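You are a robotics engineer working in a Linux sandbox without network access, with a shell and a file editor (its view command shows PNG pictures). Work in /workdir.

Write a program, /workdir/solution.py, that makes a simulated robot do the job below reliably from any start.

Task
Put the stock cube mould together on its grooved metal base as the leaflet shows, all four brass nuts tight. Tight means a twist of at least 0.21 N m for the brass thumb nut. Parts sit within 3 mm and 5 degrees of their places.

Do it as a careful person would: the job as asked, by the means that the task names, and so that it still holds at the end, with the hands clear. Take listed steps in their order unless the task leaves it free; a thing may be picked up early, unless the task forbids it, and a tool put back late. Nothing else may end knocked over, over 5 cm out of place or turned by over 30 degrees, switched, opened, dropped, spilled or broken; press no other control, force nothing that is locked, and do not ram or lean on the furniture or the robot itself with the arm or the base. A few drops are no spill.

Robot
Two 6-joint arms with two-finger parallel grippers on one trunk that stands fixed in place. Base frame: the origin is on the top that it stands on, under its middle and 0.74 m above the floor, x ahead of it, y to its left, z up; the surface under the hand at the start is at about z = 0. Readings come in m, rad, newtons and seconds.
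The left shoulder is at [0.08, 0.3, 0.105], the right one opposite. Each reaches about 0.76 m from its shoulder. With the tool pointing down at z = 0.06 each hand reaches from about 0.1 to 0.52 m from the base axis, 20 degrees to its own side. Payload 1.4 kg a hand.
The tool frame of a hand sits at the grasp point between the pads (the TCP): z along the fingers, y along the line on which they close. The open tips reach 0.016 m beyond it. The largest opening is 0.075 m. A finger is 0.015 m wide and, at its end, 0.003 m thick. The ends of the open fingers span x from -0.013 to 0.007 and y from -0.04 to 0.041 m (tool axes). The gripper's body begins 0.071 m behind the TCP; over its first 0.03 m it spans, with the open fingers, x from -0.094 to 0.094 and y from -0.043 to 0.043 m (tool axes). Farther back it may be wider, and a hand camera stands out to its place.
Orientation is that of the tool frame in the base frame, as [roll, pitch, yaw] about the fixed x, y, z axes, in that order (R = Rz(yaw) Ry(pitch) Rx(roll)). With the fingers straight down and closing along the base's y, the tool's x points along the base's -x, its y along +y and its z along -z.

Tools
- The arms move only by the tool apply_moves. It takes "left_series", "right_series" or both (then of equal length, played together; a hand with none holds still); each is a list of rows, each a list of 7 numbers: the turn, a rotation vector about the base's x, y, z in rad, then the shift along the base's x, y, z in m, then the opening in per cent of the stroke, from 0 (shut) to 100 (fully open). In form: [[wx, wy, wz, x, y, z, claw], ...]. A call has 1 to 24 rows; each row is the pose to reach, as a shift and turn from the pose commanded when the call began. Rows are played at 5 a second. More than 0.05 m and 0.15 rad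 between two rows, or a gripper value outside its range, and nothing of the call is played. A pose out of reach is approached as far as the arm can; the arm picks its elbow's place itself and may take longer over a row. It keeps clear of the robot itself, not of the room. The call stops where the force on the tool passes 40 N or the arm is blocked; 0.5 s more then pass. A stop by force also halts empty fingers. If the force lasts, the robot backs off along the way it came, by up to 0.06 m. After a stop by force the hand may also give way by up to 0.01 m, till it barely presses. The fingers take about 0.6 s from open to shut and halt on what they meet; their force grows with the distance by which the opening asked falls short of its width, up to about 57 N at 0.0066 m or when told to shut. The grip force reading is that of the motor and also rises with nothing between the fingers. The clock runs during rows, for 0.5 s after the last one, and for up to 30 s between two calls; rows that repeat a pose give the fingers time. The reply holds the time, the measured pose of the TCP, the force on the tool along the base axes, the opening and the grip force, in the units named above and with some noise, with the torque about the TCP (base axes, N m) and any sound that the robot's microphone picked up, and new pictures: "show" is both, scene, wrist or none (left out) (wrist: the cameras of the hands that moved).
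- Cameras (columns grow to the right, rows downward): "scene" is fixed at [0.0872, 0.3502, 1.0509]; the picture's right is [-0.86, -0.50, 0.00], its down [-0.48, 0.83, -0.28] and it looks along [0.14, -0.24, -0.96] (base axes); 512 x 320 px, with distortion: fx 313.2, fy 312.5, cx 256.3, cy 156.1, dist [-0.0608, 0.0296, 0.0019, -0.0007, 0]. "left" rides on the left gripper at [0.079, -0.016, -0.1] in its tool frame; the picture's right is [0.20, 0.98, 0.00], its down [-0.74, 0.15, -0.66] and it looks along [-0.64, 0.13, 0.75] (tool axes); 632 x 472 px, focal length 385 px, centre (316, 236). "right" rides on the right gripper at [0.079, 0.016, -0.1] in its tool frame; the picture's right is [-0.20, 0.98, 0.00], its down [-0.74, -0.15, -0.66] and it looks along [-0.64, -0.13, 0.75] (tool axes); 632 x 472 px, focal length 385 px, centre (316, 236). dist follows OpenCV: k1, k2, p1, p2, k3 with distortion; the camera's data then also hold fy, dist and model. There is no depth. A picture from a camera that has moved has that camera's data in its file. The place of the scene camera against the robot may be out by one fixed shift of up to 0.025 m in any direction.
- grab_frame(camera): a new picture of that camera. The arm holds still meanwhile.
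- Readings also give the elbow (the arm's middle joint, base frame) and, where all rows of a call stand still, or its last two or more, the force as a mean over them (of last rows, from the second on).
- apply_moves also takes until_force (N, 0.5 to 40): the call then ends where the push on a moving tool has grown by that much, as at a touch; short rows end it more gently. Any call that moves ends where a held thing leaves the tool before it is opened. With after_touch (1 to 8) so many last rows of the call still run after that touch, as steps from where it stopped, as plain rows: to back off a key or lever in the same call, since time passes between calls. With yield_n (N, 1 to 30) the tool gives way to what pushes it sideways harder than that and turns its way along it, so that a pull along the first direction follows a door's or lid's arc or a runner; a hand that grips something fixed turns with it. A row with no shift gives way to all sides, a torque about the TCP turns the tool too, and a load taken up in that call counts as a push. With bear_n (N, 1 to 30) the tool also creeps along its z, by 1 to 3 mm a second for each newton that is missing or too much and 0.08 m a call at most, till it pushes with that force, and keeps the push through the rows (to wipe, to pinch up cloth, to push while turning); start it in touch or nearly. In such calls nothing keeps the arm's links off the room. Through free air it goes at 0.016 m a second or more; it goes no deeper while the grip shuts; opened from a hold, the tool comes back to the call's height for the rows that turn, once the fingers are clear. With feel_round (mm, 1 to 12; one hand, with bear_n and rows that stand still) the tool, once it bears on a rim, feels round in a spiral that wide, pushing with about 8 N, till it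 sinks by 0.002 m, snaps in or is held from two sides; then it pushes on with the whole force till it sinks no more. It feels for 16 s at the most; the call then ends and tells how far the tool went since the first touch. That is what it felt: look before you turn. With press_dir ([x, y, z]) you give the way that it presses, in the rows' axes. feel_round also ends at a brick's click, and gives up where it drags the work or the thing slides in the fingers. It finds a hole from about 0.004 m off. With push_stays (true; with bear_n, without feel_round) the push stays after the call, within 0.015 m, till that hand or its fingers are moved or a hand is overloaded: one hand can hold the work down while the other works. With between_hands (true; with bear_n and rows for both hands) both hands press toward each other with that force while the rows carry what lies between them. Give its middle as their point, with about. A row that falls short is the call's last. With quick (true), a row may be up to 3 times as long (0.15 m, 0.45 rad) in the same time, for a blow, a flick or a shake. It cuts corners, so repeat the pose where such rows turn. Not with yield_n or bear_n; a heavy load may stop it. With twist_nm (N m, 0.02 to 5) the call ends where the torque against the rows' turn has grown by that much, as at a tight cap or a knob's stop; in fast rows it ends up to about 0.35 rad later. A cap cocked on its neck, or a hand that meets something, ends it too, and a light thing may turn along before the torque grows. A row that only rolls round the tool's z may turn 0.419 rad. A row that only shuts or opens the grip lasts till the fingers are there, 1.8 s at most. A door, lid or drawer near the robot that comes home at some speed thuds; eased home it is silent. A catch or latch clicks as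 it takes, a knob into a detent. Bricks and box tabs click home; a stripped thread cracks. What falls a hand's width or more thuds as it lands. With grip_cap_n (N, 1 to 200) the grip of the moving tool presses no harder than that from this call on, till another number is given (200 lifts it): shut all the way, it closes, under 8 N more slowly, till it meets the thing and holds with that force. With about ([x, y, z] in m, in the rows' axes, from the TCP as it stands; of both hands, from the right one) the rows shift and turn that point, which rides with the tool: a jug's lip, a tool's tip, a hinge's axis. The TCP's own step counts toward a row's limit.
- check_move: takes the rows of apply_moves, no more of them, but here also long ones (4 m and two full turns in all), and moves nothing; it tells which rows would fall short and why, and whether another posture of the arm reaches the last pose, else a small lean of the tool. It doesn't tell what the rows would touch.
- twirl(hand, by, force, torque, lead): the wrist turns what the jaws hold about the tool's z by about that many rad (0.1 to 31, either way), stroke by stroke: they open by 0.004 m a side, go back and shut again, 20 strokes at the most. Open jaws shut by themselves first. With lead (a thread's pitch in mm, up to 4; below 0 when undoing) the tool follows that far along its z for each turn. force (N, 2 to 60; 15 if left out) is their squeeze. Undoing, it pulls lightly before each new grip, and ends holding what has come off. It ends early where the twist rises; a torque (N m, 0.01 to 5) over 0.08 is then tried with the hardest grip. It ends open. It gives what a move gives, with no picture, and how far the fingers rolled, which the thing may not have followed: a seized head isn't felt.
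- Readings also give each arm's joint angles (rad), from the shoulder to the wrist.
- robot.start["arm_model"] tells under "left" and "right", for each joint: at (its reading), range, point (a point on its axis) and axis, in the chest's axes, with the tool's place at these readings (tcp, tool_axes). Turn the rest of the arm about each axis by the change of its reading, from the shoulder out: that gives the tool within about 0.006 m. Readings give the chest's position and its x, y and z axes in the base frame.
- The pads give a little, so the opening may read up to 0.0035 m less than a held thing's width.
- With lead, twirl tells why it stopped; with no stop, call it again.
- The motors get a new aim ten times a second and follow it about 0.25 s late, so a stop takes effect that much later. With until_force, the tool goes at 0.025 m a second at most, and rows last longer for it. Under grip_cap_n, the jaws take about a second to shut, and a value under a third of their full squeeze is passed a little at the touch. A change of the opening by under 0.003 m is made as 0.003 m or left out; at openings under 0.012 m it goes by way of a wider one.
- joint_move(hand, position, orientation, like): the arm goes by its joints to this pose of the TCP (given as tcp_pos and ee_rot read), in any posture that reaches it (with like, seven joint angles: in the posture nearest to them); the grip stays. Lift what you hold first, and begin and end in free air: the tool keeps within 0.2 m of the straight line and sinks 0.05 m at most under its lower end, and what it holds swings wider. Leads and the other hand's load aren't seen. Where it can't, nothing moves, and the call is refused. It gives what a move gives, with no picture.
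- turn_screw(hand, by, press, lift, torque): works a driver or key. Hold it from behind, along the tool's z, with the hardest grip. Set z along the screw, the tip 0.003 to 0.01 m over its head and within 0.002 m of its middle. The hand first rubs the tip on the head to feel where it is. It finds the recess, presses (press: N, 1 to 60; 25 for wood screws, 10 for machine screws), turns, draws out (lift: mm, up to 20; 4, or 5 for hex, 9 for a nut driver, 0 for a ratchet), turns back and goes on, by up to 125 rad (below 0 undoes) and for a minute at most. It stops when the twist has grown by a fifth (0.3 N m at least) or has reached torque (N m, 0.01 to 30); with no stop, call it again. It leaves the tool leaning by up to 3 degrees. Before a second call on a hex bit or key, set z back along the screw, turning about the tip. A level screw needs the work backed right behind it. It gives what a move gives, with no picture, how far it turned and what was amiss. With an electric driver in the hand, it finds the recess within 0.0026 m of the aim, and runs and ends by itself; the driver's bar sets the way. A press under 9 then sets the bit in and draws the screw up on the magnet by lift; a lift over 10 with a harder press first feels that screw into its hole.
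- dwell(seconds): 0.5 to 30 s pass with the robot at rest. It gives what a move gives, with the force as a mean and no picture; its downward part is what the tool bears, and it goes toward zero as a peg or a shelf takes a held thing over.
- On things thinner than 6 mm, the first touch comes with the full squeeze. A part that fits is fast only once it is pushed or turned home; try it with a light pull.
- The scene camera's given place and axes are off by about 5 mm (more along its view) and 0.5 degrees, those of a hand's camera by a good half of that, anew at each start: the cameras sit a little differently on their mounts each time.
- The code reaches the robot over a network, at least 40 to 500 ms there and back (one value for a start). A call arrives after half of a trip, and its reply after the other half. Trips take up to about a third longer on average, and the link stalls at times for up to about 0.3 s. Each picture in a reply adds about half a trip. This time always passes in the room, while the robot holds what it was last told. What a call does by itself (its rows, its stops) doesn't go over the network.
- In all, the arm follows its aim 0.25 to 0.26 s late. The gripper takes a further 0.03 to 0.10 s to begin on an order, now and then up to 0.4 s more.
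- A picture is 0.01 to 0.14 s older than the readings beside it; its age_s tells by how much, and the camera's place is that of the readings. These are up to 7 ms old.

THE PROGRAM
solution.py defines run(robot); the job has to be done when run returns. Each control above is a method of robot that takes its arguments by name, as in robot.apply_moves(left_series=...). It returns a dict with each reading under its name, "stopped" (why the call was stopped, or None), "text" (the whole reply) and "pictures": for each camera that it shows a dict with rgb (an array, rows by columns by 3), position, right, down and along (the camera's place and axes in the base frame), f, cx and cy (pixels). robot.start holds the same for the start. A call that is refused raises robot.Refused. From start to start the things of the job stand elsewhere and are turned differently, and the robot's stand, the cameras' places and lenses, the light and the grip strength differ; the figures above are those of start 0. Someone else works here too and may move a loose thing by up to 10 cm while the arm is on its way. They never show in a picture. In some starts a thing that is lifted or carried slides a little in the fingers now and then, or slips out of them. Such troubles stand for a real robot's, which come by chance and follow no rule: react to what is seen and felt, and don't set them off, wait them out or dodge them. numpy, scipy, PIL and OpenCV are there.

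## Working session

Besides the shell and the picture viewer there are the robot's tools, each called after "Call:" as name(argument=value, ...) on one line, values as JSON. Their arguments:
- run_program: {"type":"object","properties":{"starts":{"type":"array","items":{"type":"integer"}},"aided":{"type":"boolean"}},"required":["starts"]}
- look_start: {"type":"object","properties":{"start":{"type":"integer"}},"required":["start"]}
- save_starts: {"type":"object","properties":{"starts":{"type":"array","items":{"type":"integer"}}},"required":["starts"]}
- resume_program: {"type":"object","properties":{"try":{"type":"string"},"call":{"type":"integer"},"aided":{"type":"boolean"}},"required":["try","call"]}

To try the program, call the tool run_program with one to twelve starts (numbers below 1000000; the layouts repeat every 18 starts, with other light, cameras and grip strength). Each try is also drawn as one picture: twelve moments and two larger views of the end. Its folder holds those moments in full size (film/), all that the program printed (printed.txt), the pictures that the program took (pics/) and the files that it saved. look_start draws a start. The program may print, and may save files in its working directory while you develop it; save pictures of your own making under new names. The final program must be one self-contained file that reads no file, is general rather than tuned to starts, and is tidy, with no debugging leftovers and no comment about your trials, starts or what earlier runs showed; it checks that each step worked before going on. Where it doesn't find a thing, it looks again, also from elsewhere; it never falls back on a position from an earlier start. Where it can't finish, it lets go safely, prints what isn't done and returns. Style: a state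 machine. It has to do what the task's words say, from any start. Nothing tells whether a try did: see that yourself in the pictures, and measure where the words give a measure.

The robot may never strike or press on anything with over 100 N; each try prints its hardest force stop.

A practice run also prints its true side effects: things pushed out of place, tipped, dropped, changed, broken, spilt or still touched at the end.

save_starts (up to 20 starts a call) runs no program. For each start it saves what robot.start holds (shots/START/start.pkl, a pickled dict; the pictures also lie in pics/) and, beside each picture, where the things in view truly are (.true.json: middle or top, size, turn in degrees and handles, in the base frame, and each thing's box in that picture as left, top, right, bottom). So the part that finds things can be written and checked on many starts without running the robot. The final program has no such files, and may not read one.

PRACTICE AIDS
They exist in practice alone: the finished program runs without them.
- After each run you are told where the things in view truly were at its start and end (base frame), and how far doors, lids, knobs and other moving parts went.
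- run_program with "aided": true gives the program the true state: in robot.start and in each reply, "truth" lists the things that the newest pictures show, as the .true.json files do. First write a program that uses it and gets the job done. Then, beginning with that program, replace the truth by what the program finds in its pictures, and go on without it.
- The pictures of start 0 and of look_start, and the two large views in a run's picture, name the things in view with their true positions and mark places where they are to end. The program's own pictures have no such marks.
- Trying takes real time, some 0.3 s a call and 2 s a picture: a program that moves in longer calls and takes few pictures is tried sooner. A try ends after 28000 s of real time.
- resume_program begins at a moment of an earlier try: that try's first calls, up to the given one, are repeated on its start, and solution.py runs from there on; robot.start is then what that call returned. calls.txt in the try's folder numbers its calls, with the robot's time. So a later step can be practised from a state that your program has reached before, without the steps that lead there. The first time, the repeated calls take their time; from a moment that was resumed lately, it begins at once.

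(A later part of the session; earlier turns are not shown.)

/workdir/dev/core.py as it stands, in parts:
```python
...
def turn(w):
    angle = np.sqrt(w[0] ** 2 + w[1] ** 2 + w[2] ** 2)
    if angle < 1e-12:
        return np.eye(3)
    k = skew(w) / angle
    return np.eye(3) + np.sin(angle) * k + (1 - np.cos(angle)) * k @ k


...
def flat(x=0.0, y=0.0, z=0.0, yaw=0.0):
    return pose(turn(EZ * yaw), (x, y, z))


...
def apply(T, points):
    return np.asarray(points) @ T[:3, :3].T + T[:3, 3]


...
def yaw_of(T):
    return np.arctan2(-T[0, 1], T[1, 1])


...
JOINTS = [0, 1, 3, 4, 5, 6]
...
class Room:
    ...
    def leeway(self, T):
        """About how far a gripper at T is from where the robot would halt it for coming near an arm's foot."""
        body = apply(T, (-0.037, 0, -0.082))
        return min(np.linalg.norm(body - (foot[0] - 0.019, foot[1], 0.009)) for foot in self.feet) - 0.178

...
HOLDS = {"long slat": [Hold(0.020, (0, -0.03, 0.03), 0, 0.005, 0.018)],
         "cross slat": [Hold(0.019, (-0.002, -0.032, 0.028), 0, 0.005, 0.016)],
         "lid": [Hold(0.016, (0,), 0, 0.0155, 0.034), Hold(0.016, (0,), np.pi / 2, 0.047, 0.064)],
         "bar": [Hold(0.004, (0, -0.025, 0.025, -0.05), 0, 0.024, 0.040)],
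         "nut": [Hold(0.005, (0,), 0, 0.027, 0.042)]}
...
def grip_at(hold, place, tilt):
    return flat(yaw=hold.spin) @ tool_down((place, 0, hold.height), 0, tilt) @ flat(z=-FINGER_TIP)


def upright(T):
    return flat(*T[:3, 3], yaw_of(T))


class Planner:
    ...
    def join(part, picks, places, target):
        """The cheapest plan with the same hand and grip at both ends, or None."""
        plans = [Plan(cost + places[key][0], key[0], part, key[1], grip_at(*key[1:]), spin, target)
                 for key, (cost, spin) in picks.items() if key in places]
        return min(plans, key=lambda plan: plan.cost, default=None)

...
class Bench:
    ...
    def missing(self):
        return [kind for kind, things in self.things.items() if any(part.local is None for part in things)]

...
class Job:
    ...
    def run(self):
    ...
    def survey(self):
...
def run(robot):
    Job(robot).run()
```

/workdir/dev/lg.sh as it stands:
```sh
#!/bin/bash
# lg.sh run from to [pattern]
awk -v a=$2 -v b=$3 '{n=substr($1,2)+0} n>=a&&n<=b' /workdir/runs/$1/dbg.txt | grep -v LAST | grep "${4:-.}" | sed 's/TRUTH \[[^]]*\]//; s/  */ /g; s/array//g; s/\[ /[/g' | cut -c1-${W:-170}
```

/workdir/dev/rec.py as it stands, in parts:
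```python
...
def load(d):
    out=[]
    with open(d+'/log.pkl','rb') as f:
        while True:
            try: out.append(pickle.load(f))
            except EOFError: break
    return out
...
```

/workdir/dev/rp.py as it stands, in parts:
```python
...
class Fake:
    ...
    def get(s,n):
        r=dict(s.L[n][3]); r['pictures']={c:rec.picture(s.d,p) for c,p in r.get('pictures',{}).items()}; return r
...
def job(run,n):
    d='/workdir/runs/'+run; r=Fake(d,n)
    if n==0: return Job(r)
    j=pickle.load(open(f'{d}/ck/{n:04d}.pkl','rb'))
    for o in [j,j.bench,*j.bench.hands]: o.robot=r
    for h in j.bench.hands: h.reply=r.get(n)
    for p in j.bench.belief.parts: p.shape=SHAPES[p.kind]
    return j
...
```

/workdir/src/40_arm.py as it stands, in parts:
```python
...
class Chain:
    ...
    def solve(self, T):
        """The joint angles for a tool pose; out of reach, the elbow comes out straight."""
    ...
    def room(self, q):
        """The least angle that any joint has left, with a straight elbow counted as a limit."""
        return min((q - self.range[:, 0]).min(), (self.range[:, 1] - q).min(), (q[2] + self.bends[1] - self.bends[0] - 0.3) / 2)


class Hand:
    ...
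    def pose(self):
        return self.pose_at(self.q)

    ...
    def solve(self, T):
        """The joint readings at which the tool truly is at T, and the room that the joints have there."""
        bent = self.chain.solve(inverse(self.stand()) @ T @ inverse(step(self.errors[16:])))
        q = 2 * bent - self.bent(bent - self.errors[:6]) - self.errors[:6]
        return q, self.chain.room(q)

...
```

```bash
cd /workdir; ls runs/020_start8/ck | tr '\n' ' '; cat > /tmp/t.py <<'E'
import sys; sys.path.insert(0,'/workdir/dev')
from rp import *
import glob,re
j=job('020_start8',268); b=j.bench; h=b.hands[0]; P=b.planner
np.set_printoptions(precision=3)
part=b.belief.parts[13]; T=upright(part.pose()); print(h.chain.foot,T[:3,3],yaw_of(T))
hold=HOLDS['long slat'][0]
for spin in (0,np.pi):
  for place in (-0.06,-0.03,0,0.03,0.06):
    print('spin %.1f place %.2f'%(spin,place),end=': ')
    for tilt in (-0.4,-0.2,0,0.2,0.4,0.6):
        tool=T@flat(yaw=spin)@grip_at(hold,place,tilt)
        print('| %.1f lee %3.0f room %.2f'%(tilt,1000*b.room.leeway(tool),h.solve(tool)[1]),end=' ')
    print()
# all check_move results vs leeway
import rec
res=[]
for r in glob.glob('/workdir/runs/020*'):
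    try: L=rec.load(r)
    except Exception: continue
    last=None
    for n,name,kw,rep,dt in L:
        if name=='check_move':
            side=list(kw)[0].split('_')[0]; row=np.array(list(kw.values())[0][-1])
            A=pose(Rotation.from_euler('xyz',last[side+'_ee_rot']).as_matrix(),last[side+'_tcp_pos'])
            G=pose(turn(row[:3])@A[:3,:3],A[:3,3]+row[3:6])
            res.append((1000*b.room.leeway(G),"row 6: the arm would meet" in rep['text'],'row' in rep['text'] and re.findall(r'row (\d)',rep['text'])))
        elif 'left_tcp_pos' in rep: last=rep
res.sort(key=lambda x:x[0])
print(' '.join('%d%s'%(a,'B' if x else '') for a,x,_ in res))
E
OMP_NUM_THREADS=1 python3 /tmp/t.py | sed 's/np.float64//g'; W=190 dev/lg.sh 020_start8 268 280
```

```text
0000.pkl 0032.pkl 0087.pkl 0096.pkl 0108.pkl 0109.pkl 0153.pkl 0163.pkl 0175.pkl 0176.pkl 0201.pkl 0211.pkl 0223.pkl 0224.pkl 0268.pkl 0278.pkl 0286.pkl [0.06 0.3  0.  ] [0.146 0.328 0.007] 1.7763113528306667
spin 0.0 place -0.06: | -0.4 lee -33 room 0.35 | -0.2 lee -26 room 0.32 | 0.0 lee -18 room 0.29 | 0.2 lee -11 room -0.04 | 0.4 lee  -4 room -0.35 | 0.6 lee   2 room -0.58 
spin 0.0 place -0.03: | -0.4 lee -27 room 0.35 | -0.2 lee -23 room 0.33 | 0.0 lee -19 room 0.30 | 0.2 lee -15 room 0.25 | 0.4 lee -12 room -0.13 | 0.6 lee  -9 room -0.44 
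spin 0.0 place 0.00: | -0.4 lee -15 room 0.37 | -0.2 lee -14 room 0.36 | 0.0 lee -13 room 0.34 | 0.2 lee -14 room 0.30 | 0.4 lee -14 room 0.16 | 0.6 lee -15 room -0.24 
spin 0.0 place 0.03: | -0.4 lee   2 room 0.38 | -0.2 lee  -0 room 0.40 | 0.0 lee  -3 room 0.40 | 0.2 lee  -7 room 0.38 | 0.4 lee -11 room 0.31 | 0.6 lee -16 room 0.06 
spin 0.0 place 0.06: | -0.4 lee  21 room 0.38 | -0.2 lee  17 room 0.43 | 0.0 lee  11 room 0.46 | 0.2 lee   5 room 0.47 | 0.4 lee  -3 room 0.43 | 0.6 lee -11 room 0.33 
spin 3.1 place -0.06: | -0.4 lee -35 room 0.34 | -0.2 lee -26 room 0.32 | 0.0 lee -17 room 0.29 | 0.2 lee  -8 room -0.05 | 0.4 lee   0 room -0.31 | 0.6 lee   7 room -0.50 
spin 3.1 place -0.03: | -0.4 lee -30 room 0.34 | -0.2 lee -25 room 0.31 | 0.0 lee -19 room 0.28 | 0.2 lee -14 room 0.22 | 0.4 lee  -9 room -0.13 | 0.6 lee  -5 room -0.39 
spin 3.1 place 0.00: | -0.4 lee -20 room 0.35 | -0.2 lee -18 room 0.34 | 0.0 lee -16 room 0.31 | 0.2 lee -15 room 0.26 | 0.4 lee -14 room 0.12 | 0.6 lee -14 room -0.23 
spin 3.1 place 0.03: | -0.4 lee  -6 room 0.37 | -0.2 lee  -6 room 0.37 | 0.0 lee  -8 room 0.36 | 0.2 lee -10 room 0.32 | 0.4 lee -13 room 0.24 | 0.6 lee -16 room 0.01 
spin 3.1 place 0.06: | -0.4 lee  13 room 0.38 | -0.2 lee   9 room 0.41 | 0.0 lee   5 room 0.42 | 0.2 lee  -1 room 0.41 | 0.4 lee  -7 room 0.35 | 0.6 lee -14 room 0.23 
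-39 -38 -36 -33 -29 -27 -26 -23 -23 -22 -21 -17 -17 -17 -15 -15B -14 -13 -13B -13 -13 -12B -12B -11B -11B -11B -10B -9B -9 -8B -8 -8 -7B -7B -7 -7 -6 -6 -6B -6 -5 -5 -5 -5 -5 -5 -5B -5 -4 -4B -3 -3 -3 -3 -3B -3 -3 -3 -3 -3 -3 -2 -2 -2 -2 -2 -2 -2 -2 -2 -2 -1 -1 -1 -1B -1 0 0 0 0 0 0 0 0 0 0 0B 0 0 0 0 0 0B 0 0B 0B 0B 0B 0 0 0 0 1 1 1 1 1 1 1 1 1 1 1B 1 1B 2 2 2 2 2 2 2 2 2 2 2 2 2 2B 2 2 3B 3 3B 3 3 3 3 3B 3 3 3B 3B 3 3B 3 3 3 3 4 4 4 4 4 4 4 4 4B 5 5B 5 5 5 5 5 5B 5B 5 5 5 5 5 5 5B 5 5 6B 6 6 6 6 6 6B 6B 6 6B 6 6B 6 6 6 6 6 6 6 6 6 6 6B 6 7 7 7 7B 8 8 8 8 8 8B 8B 8B 8 8 8 8 8B 8B 8 9 9 9B 9 9 9 9 9B 9 9B 9 9 9 9B 10B 10 10 10B 10B 10 10 10 10 10 11 11 11 11 11 11B 11 11 11B 11 11 11 11 11 12 12 12 12 12 12 12 12 12 12 12 13 13B 13 13 13 13 13 13 13 13 13 13 13 13 14 14 14 14 14 14B 14 14 14 14B 14 14 14 14 15 15 15 15 15 15 15 15 15 16 16 16 16 16 16 16 16 17 17 17 17 17 17 17 17 17 17 17 17 17 17 17 17 17 17 17 17 17 18 18 18 18B 18 18 18 18 18 18 18 18 18 18 18 18 18 18 18 19 19 19 19 19 19 19 19 19 19 19 19 19 19 19 19 20 20 20 20 20 20 20 20 20 20 20 20 20 20 20 20 20 20 20 20 20 20 20 20 20 20 20 21 21 21 21 21 21 21 21 21 21 21 21 21 21 21 21 21 21 21 21 21 21 21 21 21 21 21 21 22 22 22 22 22 22 22 22 22 22 22 22 22 22 22 22 22 22 22 22 22 22 22 22 22 22 22 22 23 23 23 23 23 23 23 23 23 23 23 23 23 23 23 23 23 23 24 24 24 24 24 24 24 24 24 24 24 24 25 25 25 25 25 25 25 25 25 25 25 25 25 25 25 26 26 26 26 26 26 26 26 26 26 26 26 26 26 26 26 26 26 26 26 26 27 27 27 27 27 27 27 27 27 27 27 27 27 27 27 27 27 27 28 28 28 28 28 28 28 28 28 28 28 28 28 28 28 28 28 28 28 28 28 28 28 28 28 28 28 28 28 28 28 28 29 29 29 29 29 29 29 29 29 29 29 29 29 29 29 29 29 29 29 29 29 29 29 29 30 30 30 30 30 30 30 30 30 30 30 30 30 30 30 30 30 30 30 31 31 31 31 31 31 31 31 31 31 31 31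 31 31 32 32 32 32 32 32 32 32 32 32 33 33 33 33 33 33 33 33 33 33 33 33 33 33 33 34 34 34 34 34 34 35 35 35 35 35 35 35 35 36 36 36 36 36 37 37 37 37
[268] PLAN (3.52, 'left', 'long slat#13', 'tilt', 0.4, ([36.2, 0. , 34.7]), 'RELAY', ([0., -45., 7.])) 14.6s
[268] STATE pick 1138s
[270] travel left [-0.4 0.9 -0.3 2.8 -5.4 10.2]
[271] obs l OK l295:0.90 l142:0.90 0.5s F [-1. -0.3 0.6] op 18.3
[272] go [1. -0.6 -1.5 -3.2 1. -2. ] F [0.9 -0.6 0.5]
[273] obs l OK l266:0.89 l134:0.90 0.6s F [0.3 -0.8 0.5] op 18.3
[274] go [1. 1.2 -0.5 2.5 -2. 2. ] F [-1. 1.3 0.9]
[275] obs l OK l255:0.88 l137:0.91 0.5s F [-1.1 -0.4 1.5] op 18.3
[276] open 0 -> 0.0043 60.0 F [-0.6 0.7 1. ] T [-40. 20. 50.]
[277] go [-0.9 -1.2 0.7 -9.8 2.7 -7.7] F [0.6 0. -1.5]
[278] obs l OK l79:0.92 0.7s F [-0.2 -0.2 -1.3] op 4.3
[278] STATE place 1157s
[278] SETBACK the left arm can't reach [0.1 0.4 0.1]
[278] STATE recover 1157s
[279] open 0 -> 0.0043 60.3 F [0.3 0.5 -1.8] T [30. -20. -10.]
[279] SETBACK the left arm can't reach [0.1 0.4 0.1]
[279] STATE recover 1159s
[280] open 0 -> 0.0043 60.4 F [-1.1 -0.2 -1.5] T [50. 50. -20.]
[280] SETBACK the left arm can't reach [0.1 0.4 0.1]
[280] STATE recover 1161s
```

```bash
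cd /workdir; for s in 2 9 12; do grep STATE runs/020_start$s/dbg.txt | awk '{printf "%s %s %s; ", $1,$3,$4} END {print ""}' | cut -c1-1500; done; nproc; free -g; df -h /workdir | tail -1; du -sh runs; tail -3 runs/020_start9/calls.txt
```

```text
[0] survey 1s; [32] choose 943s; [32] pick 943s; [41] place 956s; [56] inspect 986s; [57] choose 988s; [57] pick 988s; [66] place 1001s; [77] inspect 1025s; [78] choose 1026s; [78] pick 1026s; [87] place 1038s; [99] inspect 1064s; [100] choose 1065s; [100] pick 1065s; [109] place 1077s; [127] inspect 1109s; [128] choose 1110s; [128] pick 1111s; [137] place 1125s; [165] inspect 1177s; [166] choose 1178s; [166] pick 1178s; [178] place 1195s; [201] inspect 1241s; [202] choose 1243s; [202] pick 1243s; [218] place 1261s; [240] inspect 1294s; [241] choose 1295s; [241] pick 1295s; [252] place 1309s; [273] inspect 1362s; [274] choose 1363s; [274] pick 1363s; [283] place 1376s; [300] inspect 1409s; [301] choose 1410s; [301] pick 1411s; [312] place 1426s; [327] inspect 1458s; [328] choose 1460s; [328] pick 1460s; [343] place 1481s; [363] inspect 1520s; [365] choose 1523s; [365] pick 1523s; [374] place 1535s; [385] inspect 1567s; [386] choose 1569s; [386] pick 1569s; [395] place 1581s; [416] inspect 1630s; [417] choose 1632s; [417] pick 1633s; [426] place 1646s; [435] inspect 1671s; [436] choose 1673s; [436] pick 1674s; [447] place 1693s; [456] inspect 1718s; [457] choose 1720s; [457] pick 1720s; [466] place 1737s; [475] inspect 1766s; [476] choose 1768s; [476] pick 1768s; [487] place 1788s; [500] inspect 1833s; [501] choose 1834s; [501] screw 1834s; [578] screw 2110s; [657] screw 2422s; [749] screw 2709s; [834] screw 3002s; [834] tighten 3002s; [874] tighten 3199s; [902] tighten 3323s;
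[0] survey 0s; [29] choose 918s; [29] pick 920s; [39] place 948s; [50] inspect 977s; [51] choose 979s; [51] pick 979s; [62] place 999s; [74] inspect 1030s; [75] choose 1032s; [75] pick 1032s; [86] place 1050s; [101] inspect 1088s; [102] choose 1090s; [102] pick 1090s; [114] place 1111s; [125] inspect 1145s; [126] choose 1147s; [126] pick 1147s; [137] place 1166s; [155] inspect 1217s; [156] choose 1219s; [156] pick 1219s; [169] place 1241s; [180] inspect 1267s; [181] choose 1269s; [181] pick 1269s; [192] place 1286s; [205] inspect 1316s; [206] choose 1318s; [206] pick 1318s; [215] place 1332s; [230] inspect 1367s; [231] choose 1369s; [231] pick 1369s; [246] place 1391s; [264] inspect 1437s; [265] choose 1438s; [265] pick 1438s; [278] place 1458s; [292] inspect 1501s; [293] choose 1504s; [293] pick 1504s; [305] place 1529s; [320] inspect 1579s; [322] choose 1583s; [322] pick 1584s; [331] place 1598s; [345] inspect 1649s; [346] choose 1650s; [430] pick 1681s; [439] place 1696s; [446] inspect 1710s; [447] choose 1712s; [494] pick 1728s; [507] place 1754s; [520] inspect 1785s; [521] choose 1787s; [523] pick 1791s; [534] place 1811s; [546] inspect 1857s; [547] choose 1859s; [549] pick 1861s; [559] place 1880s; [574] inspect 1918s; [575] choose 1920s; [577] pick 1923s; [595] place 1952s; [609] inspect 1986s; [610] choose 1987s; [612] pick 1989s; [625] place 2016s; [638] inspect 2070s; [639] choose 2071s; [639] screw 2071s; [708] screw 2347s; [780] screw 2667s; [854] screw 3022s; [92
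[0] survey 0s; [32] choose 941s; [67] pick 955s; [76] place 971s; [97] inspect 1031s; [98] choose 1033s; [133] pick 1048s; [143] place 1066s; [157] inspect 1108s; [158] choose 1110s; [193] pick 1125s; [203] place 1144s; [215] inspect 1183s; [216] choose 1185s; [239] pick 1196s; [249] place 1213s; [262] inspect 1251s; [263] choose 1253s; [263] pick 1253s; [272] place 1271s; [287] inspect 1319s; [288] choose 1321s; [288] pick 1321s; [297] place 1337s; [319] inspect 1399s; [320] choose 1401s; [320] pick 1401s; [329] place 1417s; [356] inspect 1491s; [357] choose 1494s; [357] pick 1495s; [366] place 1512s; [381] inspect 1560s; [382] choose 1562s; [382] pick 1563s; [391] place 1585s; [402] inspect 1623s; [403] choose 1625s; [403] pick 1625s; [412] place 1641s; [428] inspect 1700s; [429] choose 1702s; [429] pick 1702s; [446] place 1731s; [461] inspect 1774s; [463] choose 1780s; [463] pick 1781s; [472] place 1799s; [482] inspect 1839s; [483] choose 1842s; [483] pick 1842s; [492] place 1859s; [505] inspect 1902s; [506] choose 1904s; [516] pick 1912s; [528] place 1937s; [546] inspect 1993s; [547] choose 1996s; [557] pick 2006s; [568] place 2031s; [580] inspect 2074s; [581] choose 2076s; [591] pick 2084s; [604] place 2106s; [616] inspect 2144s; [617] choose 2145s; [624] pick 2149s; [638] place 2179s; [647] inspect 2219s; [648] choose 2221s; [648] screw 2221s; [738] screw 2596s; [803] screw 2907s; [878] screw 3267s; [949] screw 3588s; [949] tighten 3588s; [970] tighten 3716s; [996] tigh
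2
               total        used        free      shared  buff/cache   available
Mem:               3           0           3           0           0           3
Swap:              0           0           0
/dev/vda        252G  6.9G   75G   9% /
5.3G	runs
1051 2014.0 s apply_moves
1052 2019.7 s apply_moves
1053 2023.0 s apply_moves
```

```bash
cd /workdir; rm -rf runs/00[3-9]* runs/01[0-6]*; cat > dev/prof.py <<'E'
import sys; sys.path.insert(0,'/workdir/dev')
from rp import *
import cProfile,pstats,resource,time
j=job(sys.argv[1],0)
cProfile.run('j.survey()','/tmp/p'); pstats.Stats('/tmp/p').sort_stats('cumtime').print_stats(22)
print(resource.getrusage(0).ru_maxrss/1e3,'MB',time.process_time(),j.bench.missing())
E
OMP_NUM_THREADS=1 python3 dev/prof.py 020_start9 | cut -c1-130; head -40 runs/020_start9/dbg.txt | cut -c1-120; cat dev/dv.py
```

```text
Sun Jan  3 11:57:31 2027    /tmp/p

         2571470 function calls (2568183 primitive calls) in 54.741 seconds

   Ordered by: cumulative time
   List reduced from 417 to 22 due to restriction <22>

   ncalls  tottime  percall  cumtime  percall filename:lineno(function)
        1    0.000    0.000   54.741   54.741 {built-in method builtins.exec}
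        1    0.000    0.000   54.741   54.741 <string>:1(<module>)
        1    0.005    0.005   54.741   54.741 /workdir/dev/core.py:1863(survey)
        1    0.000    0.000   47.175   47.175 /workdir/dev/core.py:1613(sweep)
        1    0.004    0.004   46.049   46.049 /workdir/dev/core.py:1592(discover)
      102    2.107    0.021   37.622    0.369 /workdir/dev/core.py:1186(sightings)
     6540    0.031    0.000   27.375    0.004 /workdir/dev/core.py:1200(<genexpr>)
     4360   27.344    0.006   27.344    0.006 {filter2D}
       55    0.003    0.000   14.798    0.269 /workdir/dev/core.py:614(observe)
       61    0.045    0.001   14.765    0.242 /workdir/dev/core.py:601(learn)
       12    0.003    0.000    9.607    0.801 /workdir/dev/core.py:1578(seek)
       28    0.047    0.002    9.226    0.330 /workdir/dev/core.py:775(search)
        7    0.001    0.000    7.793    1.113 /workdir/dev/core.py:1571(review)
       18    0.001    0.000    6.627    0.368 /workdir/dev/core.py:1549(confirm)
        1    0.001    0.001    6.511    6.511 /workdir/dev/core.py:1607(glance)
      519    0.514    0.001    5.474    0.011 /workdir/dev/core.py:686(refine)
      112    0.206    0.002    5.122    0.046 /workdir/dev/core.py:791(merit)
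      116    0.231    0.002    4.202    0.036 /workdir/dev/core.py:1165(overhead)
    46750    4.177    0.000    4.177    0.000 {method 'reduce' of 'numpy.ufunc' objects}
     2217    0.321    0.000    2.528    0.001 /workdir/dev/core.py:423(snap)
      112    0.163    0.001    2.487    0.022 /workdir/dev/core.py:434(edge_maps)
      220    0.741    0.003    2.359    0.011 /workdir/dev/core.py:448(colours)


528.8 MB 49.557406671 []
[0] STATE survey 0s
[0]    obs l OK f87:0.88 0.4s F [-1.6 -0.3 -1. ] op 74.9
[0]    obs r OK f87:0.92 0.3s F [ 0.3  0.1 -0.3] op 74.9
[1]   travel left [-1.6 -0.7 -0.2 -0.9 -0.4  9.3]
[3]   travel left [ 1.7 -0.   1.5 -4.7  2.3 -7.9]
[5]   travel left [ 2.1 -0.8  1.1 -1.2 -7.6  0.6]
[7]   travel left [-0.7  0.8  0.4  1.7 -0.3  0.7]
[9]   travel left [ 0.4 -2.6 -0.8 -7.8  4.3 -1.9]
[11]   travel left [ 0.1  2.3  1.5  8.2 -4.1 -1.1]
[13]   travel left [-0.4 -2.8 -2.7 -9.  -1.4  5.8]
[15]   travel left [  -1.3    3.2    2.9 -186.1   47.7   -8.5]
[16]   travel right [ 0.3  0.9  0.6  2.8 -1.   3.7]
[18]   travel right [  0.4  -0.1  -0.6   3.    4.6 -14.7]
[20]   travel right [ 0.8 -0.2  1.2 -0.8 -6.7 10.5]
[22]   travel right [-1.2  0.4 -0.8  3.6  4.5 -9.8]
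[24]   travel right [-1.4 -0.7 -0.8  1.3  6.2  6. ]
[26]   travel right [ 2.5  0.5  2.  -3.1 -4.1  6.5]
[28]   travel right [-1.1  0.8 -0.6 10.6 -1.1 -0.2]
[29]    obs l OK b505:0.91 1.3s F [-0.4 -0.6 -1.4] op 74.9
[29]   confirm base [256.  72.] [array([251.3,  76. ])]
[29]    obs l OK b432:0.91 1.4s F [-0.4 -0.6 -1.4] op 74.9
[29]    obs l OK b505:0.91 0.2s F [-0.4 -0.6 -1.4] op 74.9
[29]    obs l OK b333:0.89 1.1s F [-0.4 -0.6 -1.4] op 74.9
[29]    obs l OK b134:0.88 1.6s F [-0.4 -0.6 -1.4] op 74.9
[29]    obs l FAIL b0:0.00 0.0s F [-0.4 -0.6 -1.4] op 74.9
[29]    obs r OK b348:0.89 1.7s F [ 0.7  0.9 -0.9] op 74.9
[29]    obs r OK b157:0.90 1.2s F [ 0.7  0.9 -0.9] op 74.9
[29]    obs r OK l155:0.87 1.9s F [ 0.7  0.9 -0.9] op 74.9
[29]   confirm lid [ 440. -148.] [array([ 441.7, -146.2])]
[29]    obs r OK b429:0.89 0.3s F [ 0.7  0.9 -0.9] op 74.9
[29]    obs r OK b215:0.92 0.2s F [ 0.7  0.9 -0.9] op 74.9
[29]    obs r OK b167:0.88 0.8s F [ 0.7  0.9 -0.9] op 74.9
[29]    obs l OK c612:0.90 0.9s F [-0.4 -0.6 -1.4] op 74.9
[29]   confirm cross rack [548. 360.] [array([532.6, 356. ])]
[29]    obs l OK b748:0.90 0.4s F [-0.4 -0.6 -1.4] op 74.9
[29]    obs l OK l842:0.86 2.0s F [-0.4 -0.6 -1.4] op 74.9
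[29]   confirm long rack [336. 388.] [array([341.7, 386.5])]
[29]    obs l OK b803:0.91 1.2s F [-0.4 -0.6 -1.4] op 74.9
[29]    obs l OK b952:0.88 0.4s F [-0.4 -0.6 -1.4] op 74.9
[29]    obs l OK b1493:0.89 0.7s F [-0.4 -0.6 -1.4] op 74.9
"""development drawing"""
from core import *
def overlay(belief,picture,camera,parts,gain=1.5,scale=2):
    im=np.clip(picture.rgb[:,:,::-1].astype('f')*gain,0,255).astype(np.uint8)
    im[picture.free==0]=(im[picture.free==0]*0.7+np.array([40,0,0])).astype('uint8')
    im=cv2.resize(im,None,fx=scale,fy=scale,interpolation=cv2.INTER_CUBIC)
    if parts:
        f=Fit(belief,picture,camera,parts,np.zeros(STATES)); P,_=f.placed(np.array(f.seen))
        for p in picture.pixels(P):
            if picture.lookup(picture.free,p[None])[0]: cv2.circle(im,tuple((((p+.5)*scale-.5)*16).astype(int)),int(9*scale),(0,0,255),-1,cv2.LINE_AA,4)
    return im
def sheet(ims,cols,out,scale=1.0):
    ims=[cv2.resize(i,None,fx=scale,fy=scale,interpolation=cv2.INTER_AREA) for i in ims]
    h=max(i.shape[0] for i in ims); w=max(i.shape[1] for i in ims)
    ims=[cv2.copyMakeBorder(i,0,h-i.shape[0],0,w-i.shape[1],0) for i in ims]
    while len(ims)%cols: ims.append(ims[0]*0)
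    cv2.imwrite(out,np.vstack([np.hstack(ims[r:r+cols]) for r in range(0,len(ims),cols)]))
def from_truth(belief,things,dev=(0.001,0.01)):
    names={'mould base':'base','mould lid':'lid','clamp bar':'bar','brass thumb nut':'nut'}; d={}
    for t in things: d.setdefault(t['name'],[]).append(flat(t['centre'][0],t['centre'][1],0,np.radians(t['yaw'])))
    out={}
    for n,k in names.items():
        for T in d.get(n,[]):
            p=belief.part(k); p.put(None,T,lying(*dev)); out.setdefault(k,[]).append(p)
    for n in ('long','cross'):
        Ts=d[n+' slat']; T=Ts[0].copy(); T[:3,3]=np.mean([t[:3,3] for t in Ts],0)
        r=belief.part(n+' rack'); r.put(None,T,lying(*dev)); out[r.kind]=[r]
        for y in r.shape.slots:
            p=belief.part(n+' slat'); p.put(r,flat(0,y,RACK_FLOOR),spread((.0005,.0003,.0001),(.015,.001,.002))); out.setdefault(p.kind,[]).append(p)
    return out
def plot(x,y,title='',w=420,h=300,line=False):
    x,y=np.asarray(x,float),np.asarray(y,float); im=np.full((h,w,3),255,np.uint8)
    X=lambda v:(40+(v-x.min())/(np.ptp(x)+1e-9)*(w-50)); Y=lambda v:(h-20-(v-y.min())/(np.ptp(y)+1e-9)*(h-45))
    cv2.line(im,(int(X(0)),0),(int(X(0)),h),(200,200,200)); cv2.line(im,(0,int(Y(0))),(w,int(Y(0))),(200,200,200))
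    P=np.c_[X(x),Y(y)].astype(np.int32)
    if line: cv2.polylines(im,[P],False,(0,150,0))
    for p in P: cv2.circle(im,tuple(map(int,p)),2,(200,0,0),-1)
    for t,p in ((title,(60,14)),(f'{y.max():.3g}',(0,28)),(f'{y.min():.3g}',(0,h-20)),(f'{x.min():.3g}',(40,h-4)),(f'{x.max():.3g}',(w-45,h-4))): cv2.putText(im,t,p,0,.42,(0,0,0))
    return im
```

```bash
cd /workdir; cat > /tmp/t.py <<'E'
import sys; sys.path.insert(0,'/workdir/dev')
import rec,collections
L=rec.load('/workdir/runs/020_start9')
print([round(e[4]) for e in L[:40]])
print(sum(e[4] for e in L)); print(L[28][3]['clock'],L[29][3]['clock'],L[30][3]['clock'])
a=collections.defaultdict(list)
for e in L[640:920]:
    k='pic' if e[3].get('pictures') else 'quick' if e[2].get('quick') else 'cap' if 'grip_cap_n' in e[2] else 'move'
    a[k].append(e[4])
print({k:(len(v),round(sum(v))) for k,v in a.items()})
E
python3 /tmp/t.py; ls -la --time-style=full-iso runs/020_start9/ov | head -8;  ls -la --time-style=full-iso runs/020_start9/im | sed -n 4,24p
```

```text
[0, 5, 1, 2, 1, 1, 1, 1, 1, 2, 1, 2, 1, 1, 1, 1, 2, 1, 1, 1, 2, 1, 1, 1, 1, 1, 1, 1, 2, 1, 14, 2, 1, 1, 1, 1, 1, 1, 2, 1]
2992.016889810562
65.0 66.1 98.7
{'move': (59, 199), 'pic': (54, 57), 'quick': (85, 590), 'cap': (82, 344)}
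total 35272
drwxr-xr-x 2 agent agent  12288 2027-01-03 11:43:37.289587567 +0000 .
drwxr-xr-x 7 agent agent   4096 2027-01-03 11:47:16.041577743 +0000 ..
-rw-r--r-- 1 agent agent 120911 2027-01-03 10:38:30.001954743 +0000 0000.jpg
-rw-r--r-- 1 agent agent 126924 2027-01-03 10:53:38.605722234 +0000 0029.jpg
-rw-r--r-- 1 agent agent 132292 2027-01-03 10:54:06.381866685 +0000 0032.jpg
-rw-r--r-- 1 agent agent 134615 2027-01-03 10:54:09.170422906 +0000 0034.jpg
-rw-r--r-- 1 agent agent 133349 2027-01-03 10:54:11.491840497 +0000 0036.jpg
-rw-r--r-- 1 agent agent 361429 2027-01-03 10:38:29.097763079 +0000 0000_left.png
-rw-r--r-- 1 agent agent 388203 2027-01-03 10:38:29.021763083 +0000 0000_right.png
-rw-r--r-- 1 agent agent 233400 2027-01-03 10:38:28.949763086 +0000 0000_scene.png
-rw-r--r-- 1 agent agent 358964 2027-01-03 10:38:51.493762073 +0000 0002_left.png
-rw-r--r-- 1 agent agent 364920 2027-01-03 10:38:54.365761944 +0000 0004_left.png
-rw-r--r-- 1 agent agent 368038 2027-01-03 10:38:57.049761824 +0000 0006_left.png
-rw-r--r-- 1 agent agent 360942 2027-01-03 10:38:59.765761702 +0000 0008_left.png
-rw-r--r-- 1 agent agent 348180 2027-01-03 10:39:02.437761582 +0000 0010_left.png
-rw-r--r-- 1 agent agent 343175 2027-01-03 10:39:05.357761451 +0000 0012_left.png
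-rw-r--r-- 1 agent agent 333539 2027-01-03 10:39:08.025761331 +0000 0014_left.png
-rw-r--r-- 1 agent agent 388195 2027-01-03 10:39:12.873761113 +0000 0017_right.png
-rw-r--r-- 1 agent agent 387449 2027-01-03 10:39:15.537760994 +0000 0019_right.png
-rw-r--r-- 1 agent agent 386523 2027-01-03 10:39:18.277760870 +0000 0021_right.png
-rw-r--r-- 1 agent agent 384310 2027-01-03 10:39:21.061760745 +0000 0023_right.png
-rw-r--r-- 1 agent agent 390778 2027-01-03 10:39:23.661760629 +0000 0025_right.png
-rw-r--r-- 1 agent agent 395507 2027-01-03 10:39:26.198600068 +0000 0027_right.png
-rw-r--r-- 1 agent agent 384872 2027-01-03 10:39:28.953760391 +0000 0029_right.png
-rw-r--r-- 1 agent agent 353542 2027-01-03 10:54:05.957721006 +0000 0032_left.png
-rw-r--r-- 1 agent agent 354790 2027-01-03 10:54:08.689720883 +0000 0034_left.png
-rw-r--r-- 1 agent agent 355830 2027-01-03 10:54:11.061720777 +0000 0036_left.png
-rw-r--r-- 1 agent agent 351137 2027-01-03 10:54:16.165720547 +0000 0039_left.png
```

```bash
cd /workdir; cat > /tmp/t.py <<'E'
import sys; sys.path.insert(0,'/workdir/dev')
from rp import *
import glob,re
np.set_printoptions(precision=2)
for r in sorted(glob.glob('/workdir/runs/020*')+glob.glob('/workdir/runs/019*')):
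    try: L=rec.load(r)
    except Exception: continue
    k=0
    for n,name,kw,rep,dt in L:
        if name=='apply_moves' and ('meet' in rep.get('text','') or 'at its end' in rep.get('text','')) and k<4:
            side=[x for x in kw if 'series' in x][0].split('_')[0]; k+=1
            A=pose(Rotation.from_euler('xyz',rep[side+'_ee_rot']).as_matrix(),rep[side+'_tcp_pos'])
            body=apply(A,(-0.037,0,-0.082)); lee=min(np.linalg.norm(body-(0.041,y,0.009)) for y in (0.3,-0.3))-0.178
            print(r[-10:],n,side,A[:3,3],np.array(rep[side+'_joint angles'])[JOINTS],'lee %.0f'%(lee*1000),re.findall(r'row \d+: [^)]*',rep['text'])[0][:70])
E
OMP_NUM_THREADS=1 python3 /tmp/t.py;  grep "STATE\|SETB" runs/020_start5/dbg.txt | tail -42 | cut -c1-100 | head -24
```

```text
019_start0 899 left [0.44 0.05 0.09] [ 0.6   0.85  0.74  1.53  1.36 -1.32] lee 332 row 1: joint 4 at its end (1 is at the shoulder
019_start0 1091 left [0.44 0.05 0.09] [ 0.59  0.86  0.72  1.53  1.37 -1.22] lee 335 row 1: joint 4 at its end (1 is at the shoulder
019_start0 1270 left [0.44 0.05 0.09] [ 0.6   0.84  0.75  1.52  1.36 -1.31] lee 333 row 1: joint 4 at its end (1 is at the shoulder
019_start4 532 right [ 0.08 -0.44  0.04] [-1.4  -0.61  2.56  1.01  1.36 -0.95] lee 16 row 2: the arm would meet the robot's body; short by 0.004 m and 0.0 r
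019_start4 538 right [ 0.08 -0.44  0.04] [-1.4  -0.62  2.56  1.    1.36 -0.95] lee 16 row 1: the arm would meet the robot's body; short by 0.014 m and 0.052
019_start4 544 right [ 0.08 -0.44  0.04] [-1.39 -0.63  2.56  1.    1.36 -0.95] lee 16 row 1: the arm would meet the robot's body; short by 0.003 m and 0.017
019_start4 550 right [ 0.08 -0.44  0.04] [-1.41 -0.62  2.56  1.    1.36 -0.97] lee 15 row 1: the arm would meet the robot's body; short by 0.018 m and 0.0 r
019_start5 539 left [ 0.11 -0.18  0.04] [ 1.41  0.54  1.51  0.56  1.33 -0.36] lee 17 row 1: the arm would meet the robot's body; short by 0.02 m and 0.0 ra
019_start5 543 left [ 0.11 -0.18  0.05] [ 1.42  0.53  1.49  0.6   1.33 -0.36] lee 22 row 2: the arm would meet the robot's body; short by 0.009 m and 0.0 r
019_start5 551 left [ 0.11 -0.18  0.04] [ 1.41  0.54  1.54  0.54  1.33 -0.35] lee 15 row 1: the arm would meet the robot's body; short by 0.015 m and 0.017
019_start5 559 left [ 0.11 -0.18  0.05] [ 1.41  0.53  1.51  0.57  1.33 -0.35] lee 20 row 1: the arm would meet the robot's body; short by 0.021 m and 0.017
20_start11 1032 left [0.47 0.06 0.09] [ 0.55  0.92  0.6   1.5   1.42 -0.82] lee 353 row 1: joint 4 at its end (1 is at the shoulder
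020_start5 313 left [0.03 0.08 0.15] [ 1.84 -0.23  1.93  1.39  2.02  1.43] lee 139 row 12: the arm would meet the robot's body; short by 0.004 m and 0.01
020_start5 317 left [0.03 0.08 0.15] [ 1.84 -0.23  1.93  1.39  2.02  1.43] lee 139 row 2: the arm would meet the robot's body; short by 0.014 m and 0.035
020_start5 321 left [0.03 0.08 0.15] [ 1.84 -0.23  1.93  1.39  2.02  1.43] lee 139 row 2: the arm would meet the robot's body; short by 0.014 m and 0.035
020_start5 325 left [0.03 0.08 0.15] [ 1.84 -0.23  1.93  1.39  2.02  1.43] lee 139 row 2: the arm would meet the robot's body; short by 0.014 m and 0.035
[265] STATE inspect 1425s
[266] STATE choose 1426s
[266] STATE pick 1426s
[275] STATE place 1440s
[290] STATE inspect 1481s
[291] STATE choose 1483s
[291] STATE pick 1483s
[300] STATE place 1499s
[307] SETBACK the base isn't where it was
[307] STATE recover 1515s
[309] STATE choose 1517s
[309] STATE search 1517s
[313] SETBACK the left arm was stopped: row 12 (row 12: the arm would meet the robot's body; short b
[313] STATE recover 1533s
[315] STATE choose 1535s
[315] STATE search 1535s
[317] SETBACK the left arm was stopped: row 2 (row 2: the arm would meet the robot's body; short by 
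[317] STATE recover 1537s
[319] STATE choose 1539s
[319] STATE search 1539s
[321] SETBACK the left arm was stopped: row 2 (row 2: the arm would meet the robot's body; short by 
[321] STATE recover 1542s
[323] STATE choose 1544s
[323] STATE search 1544s
```

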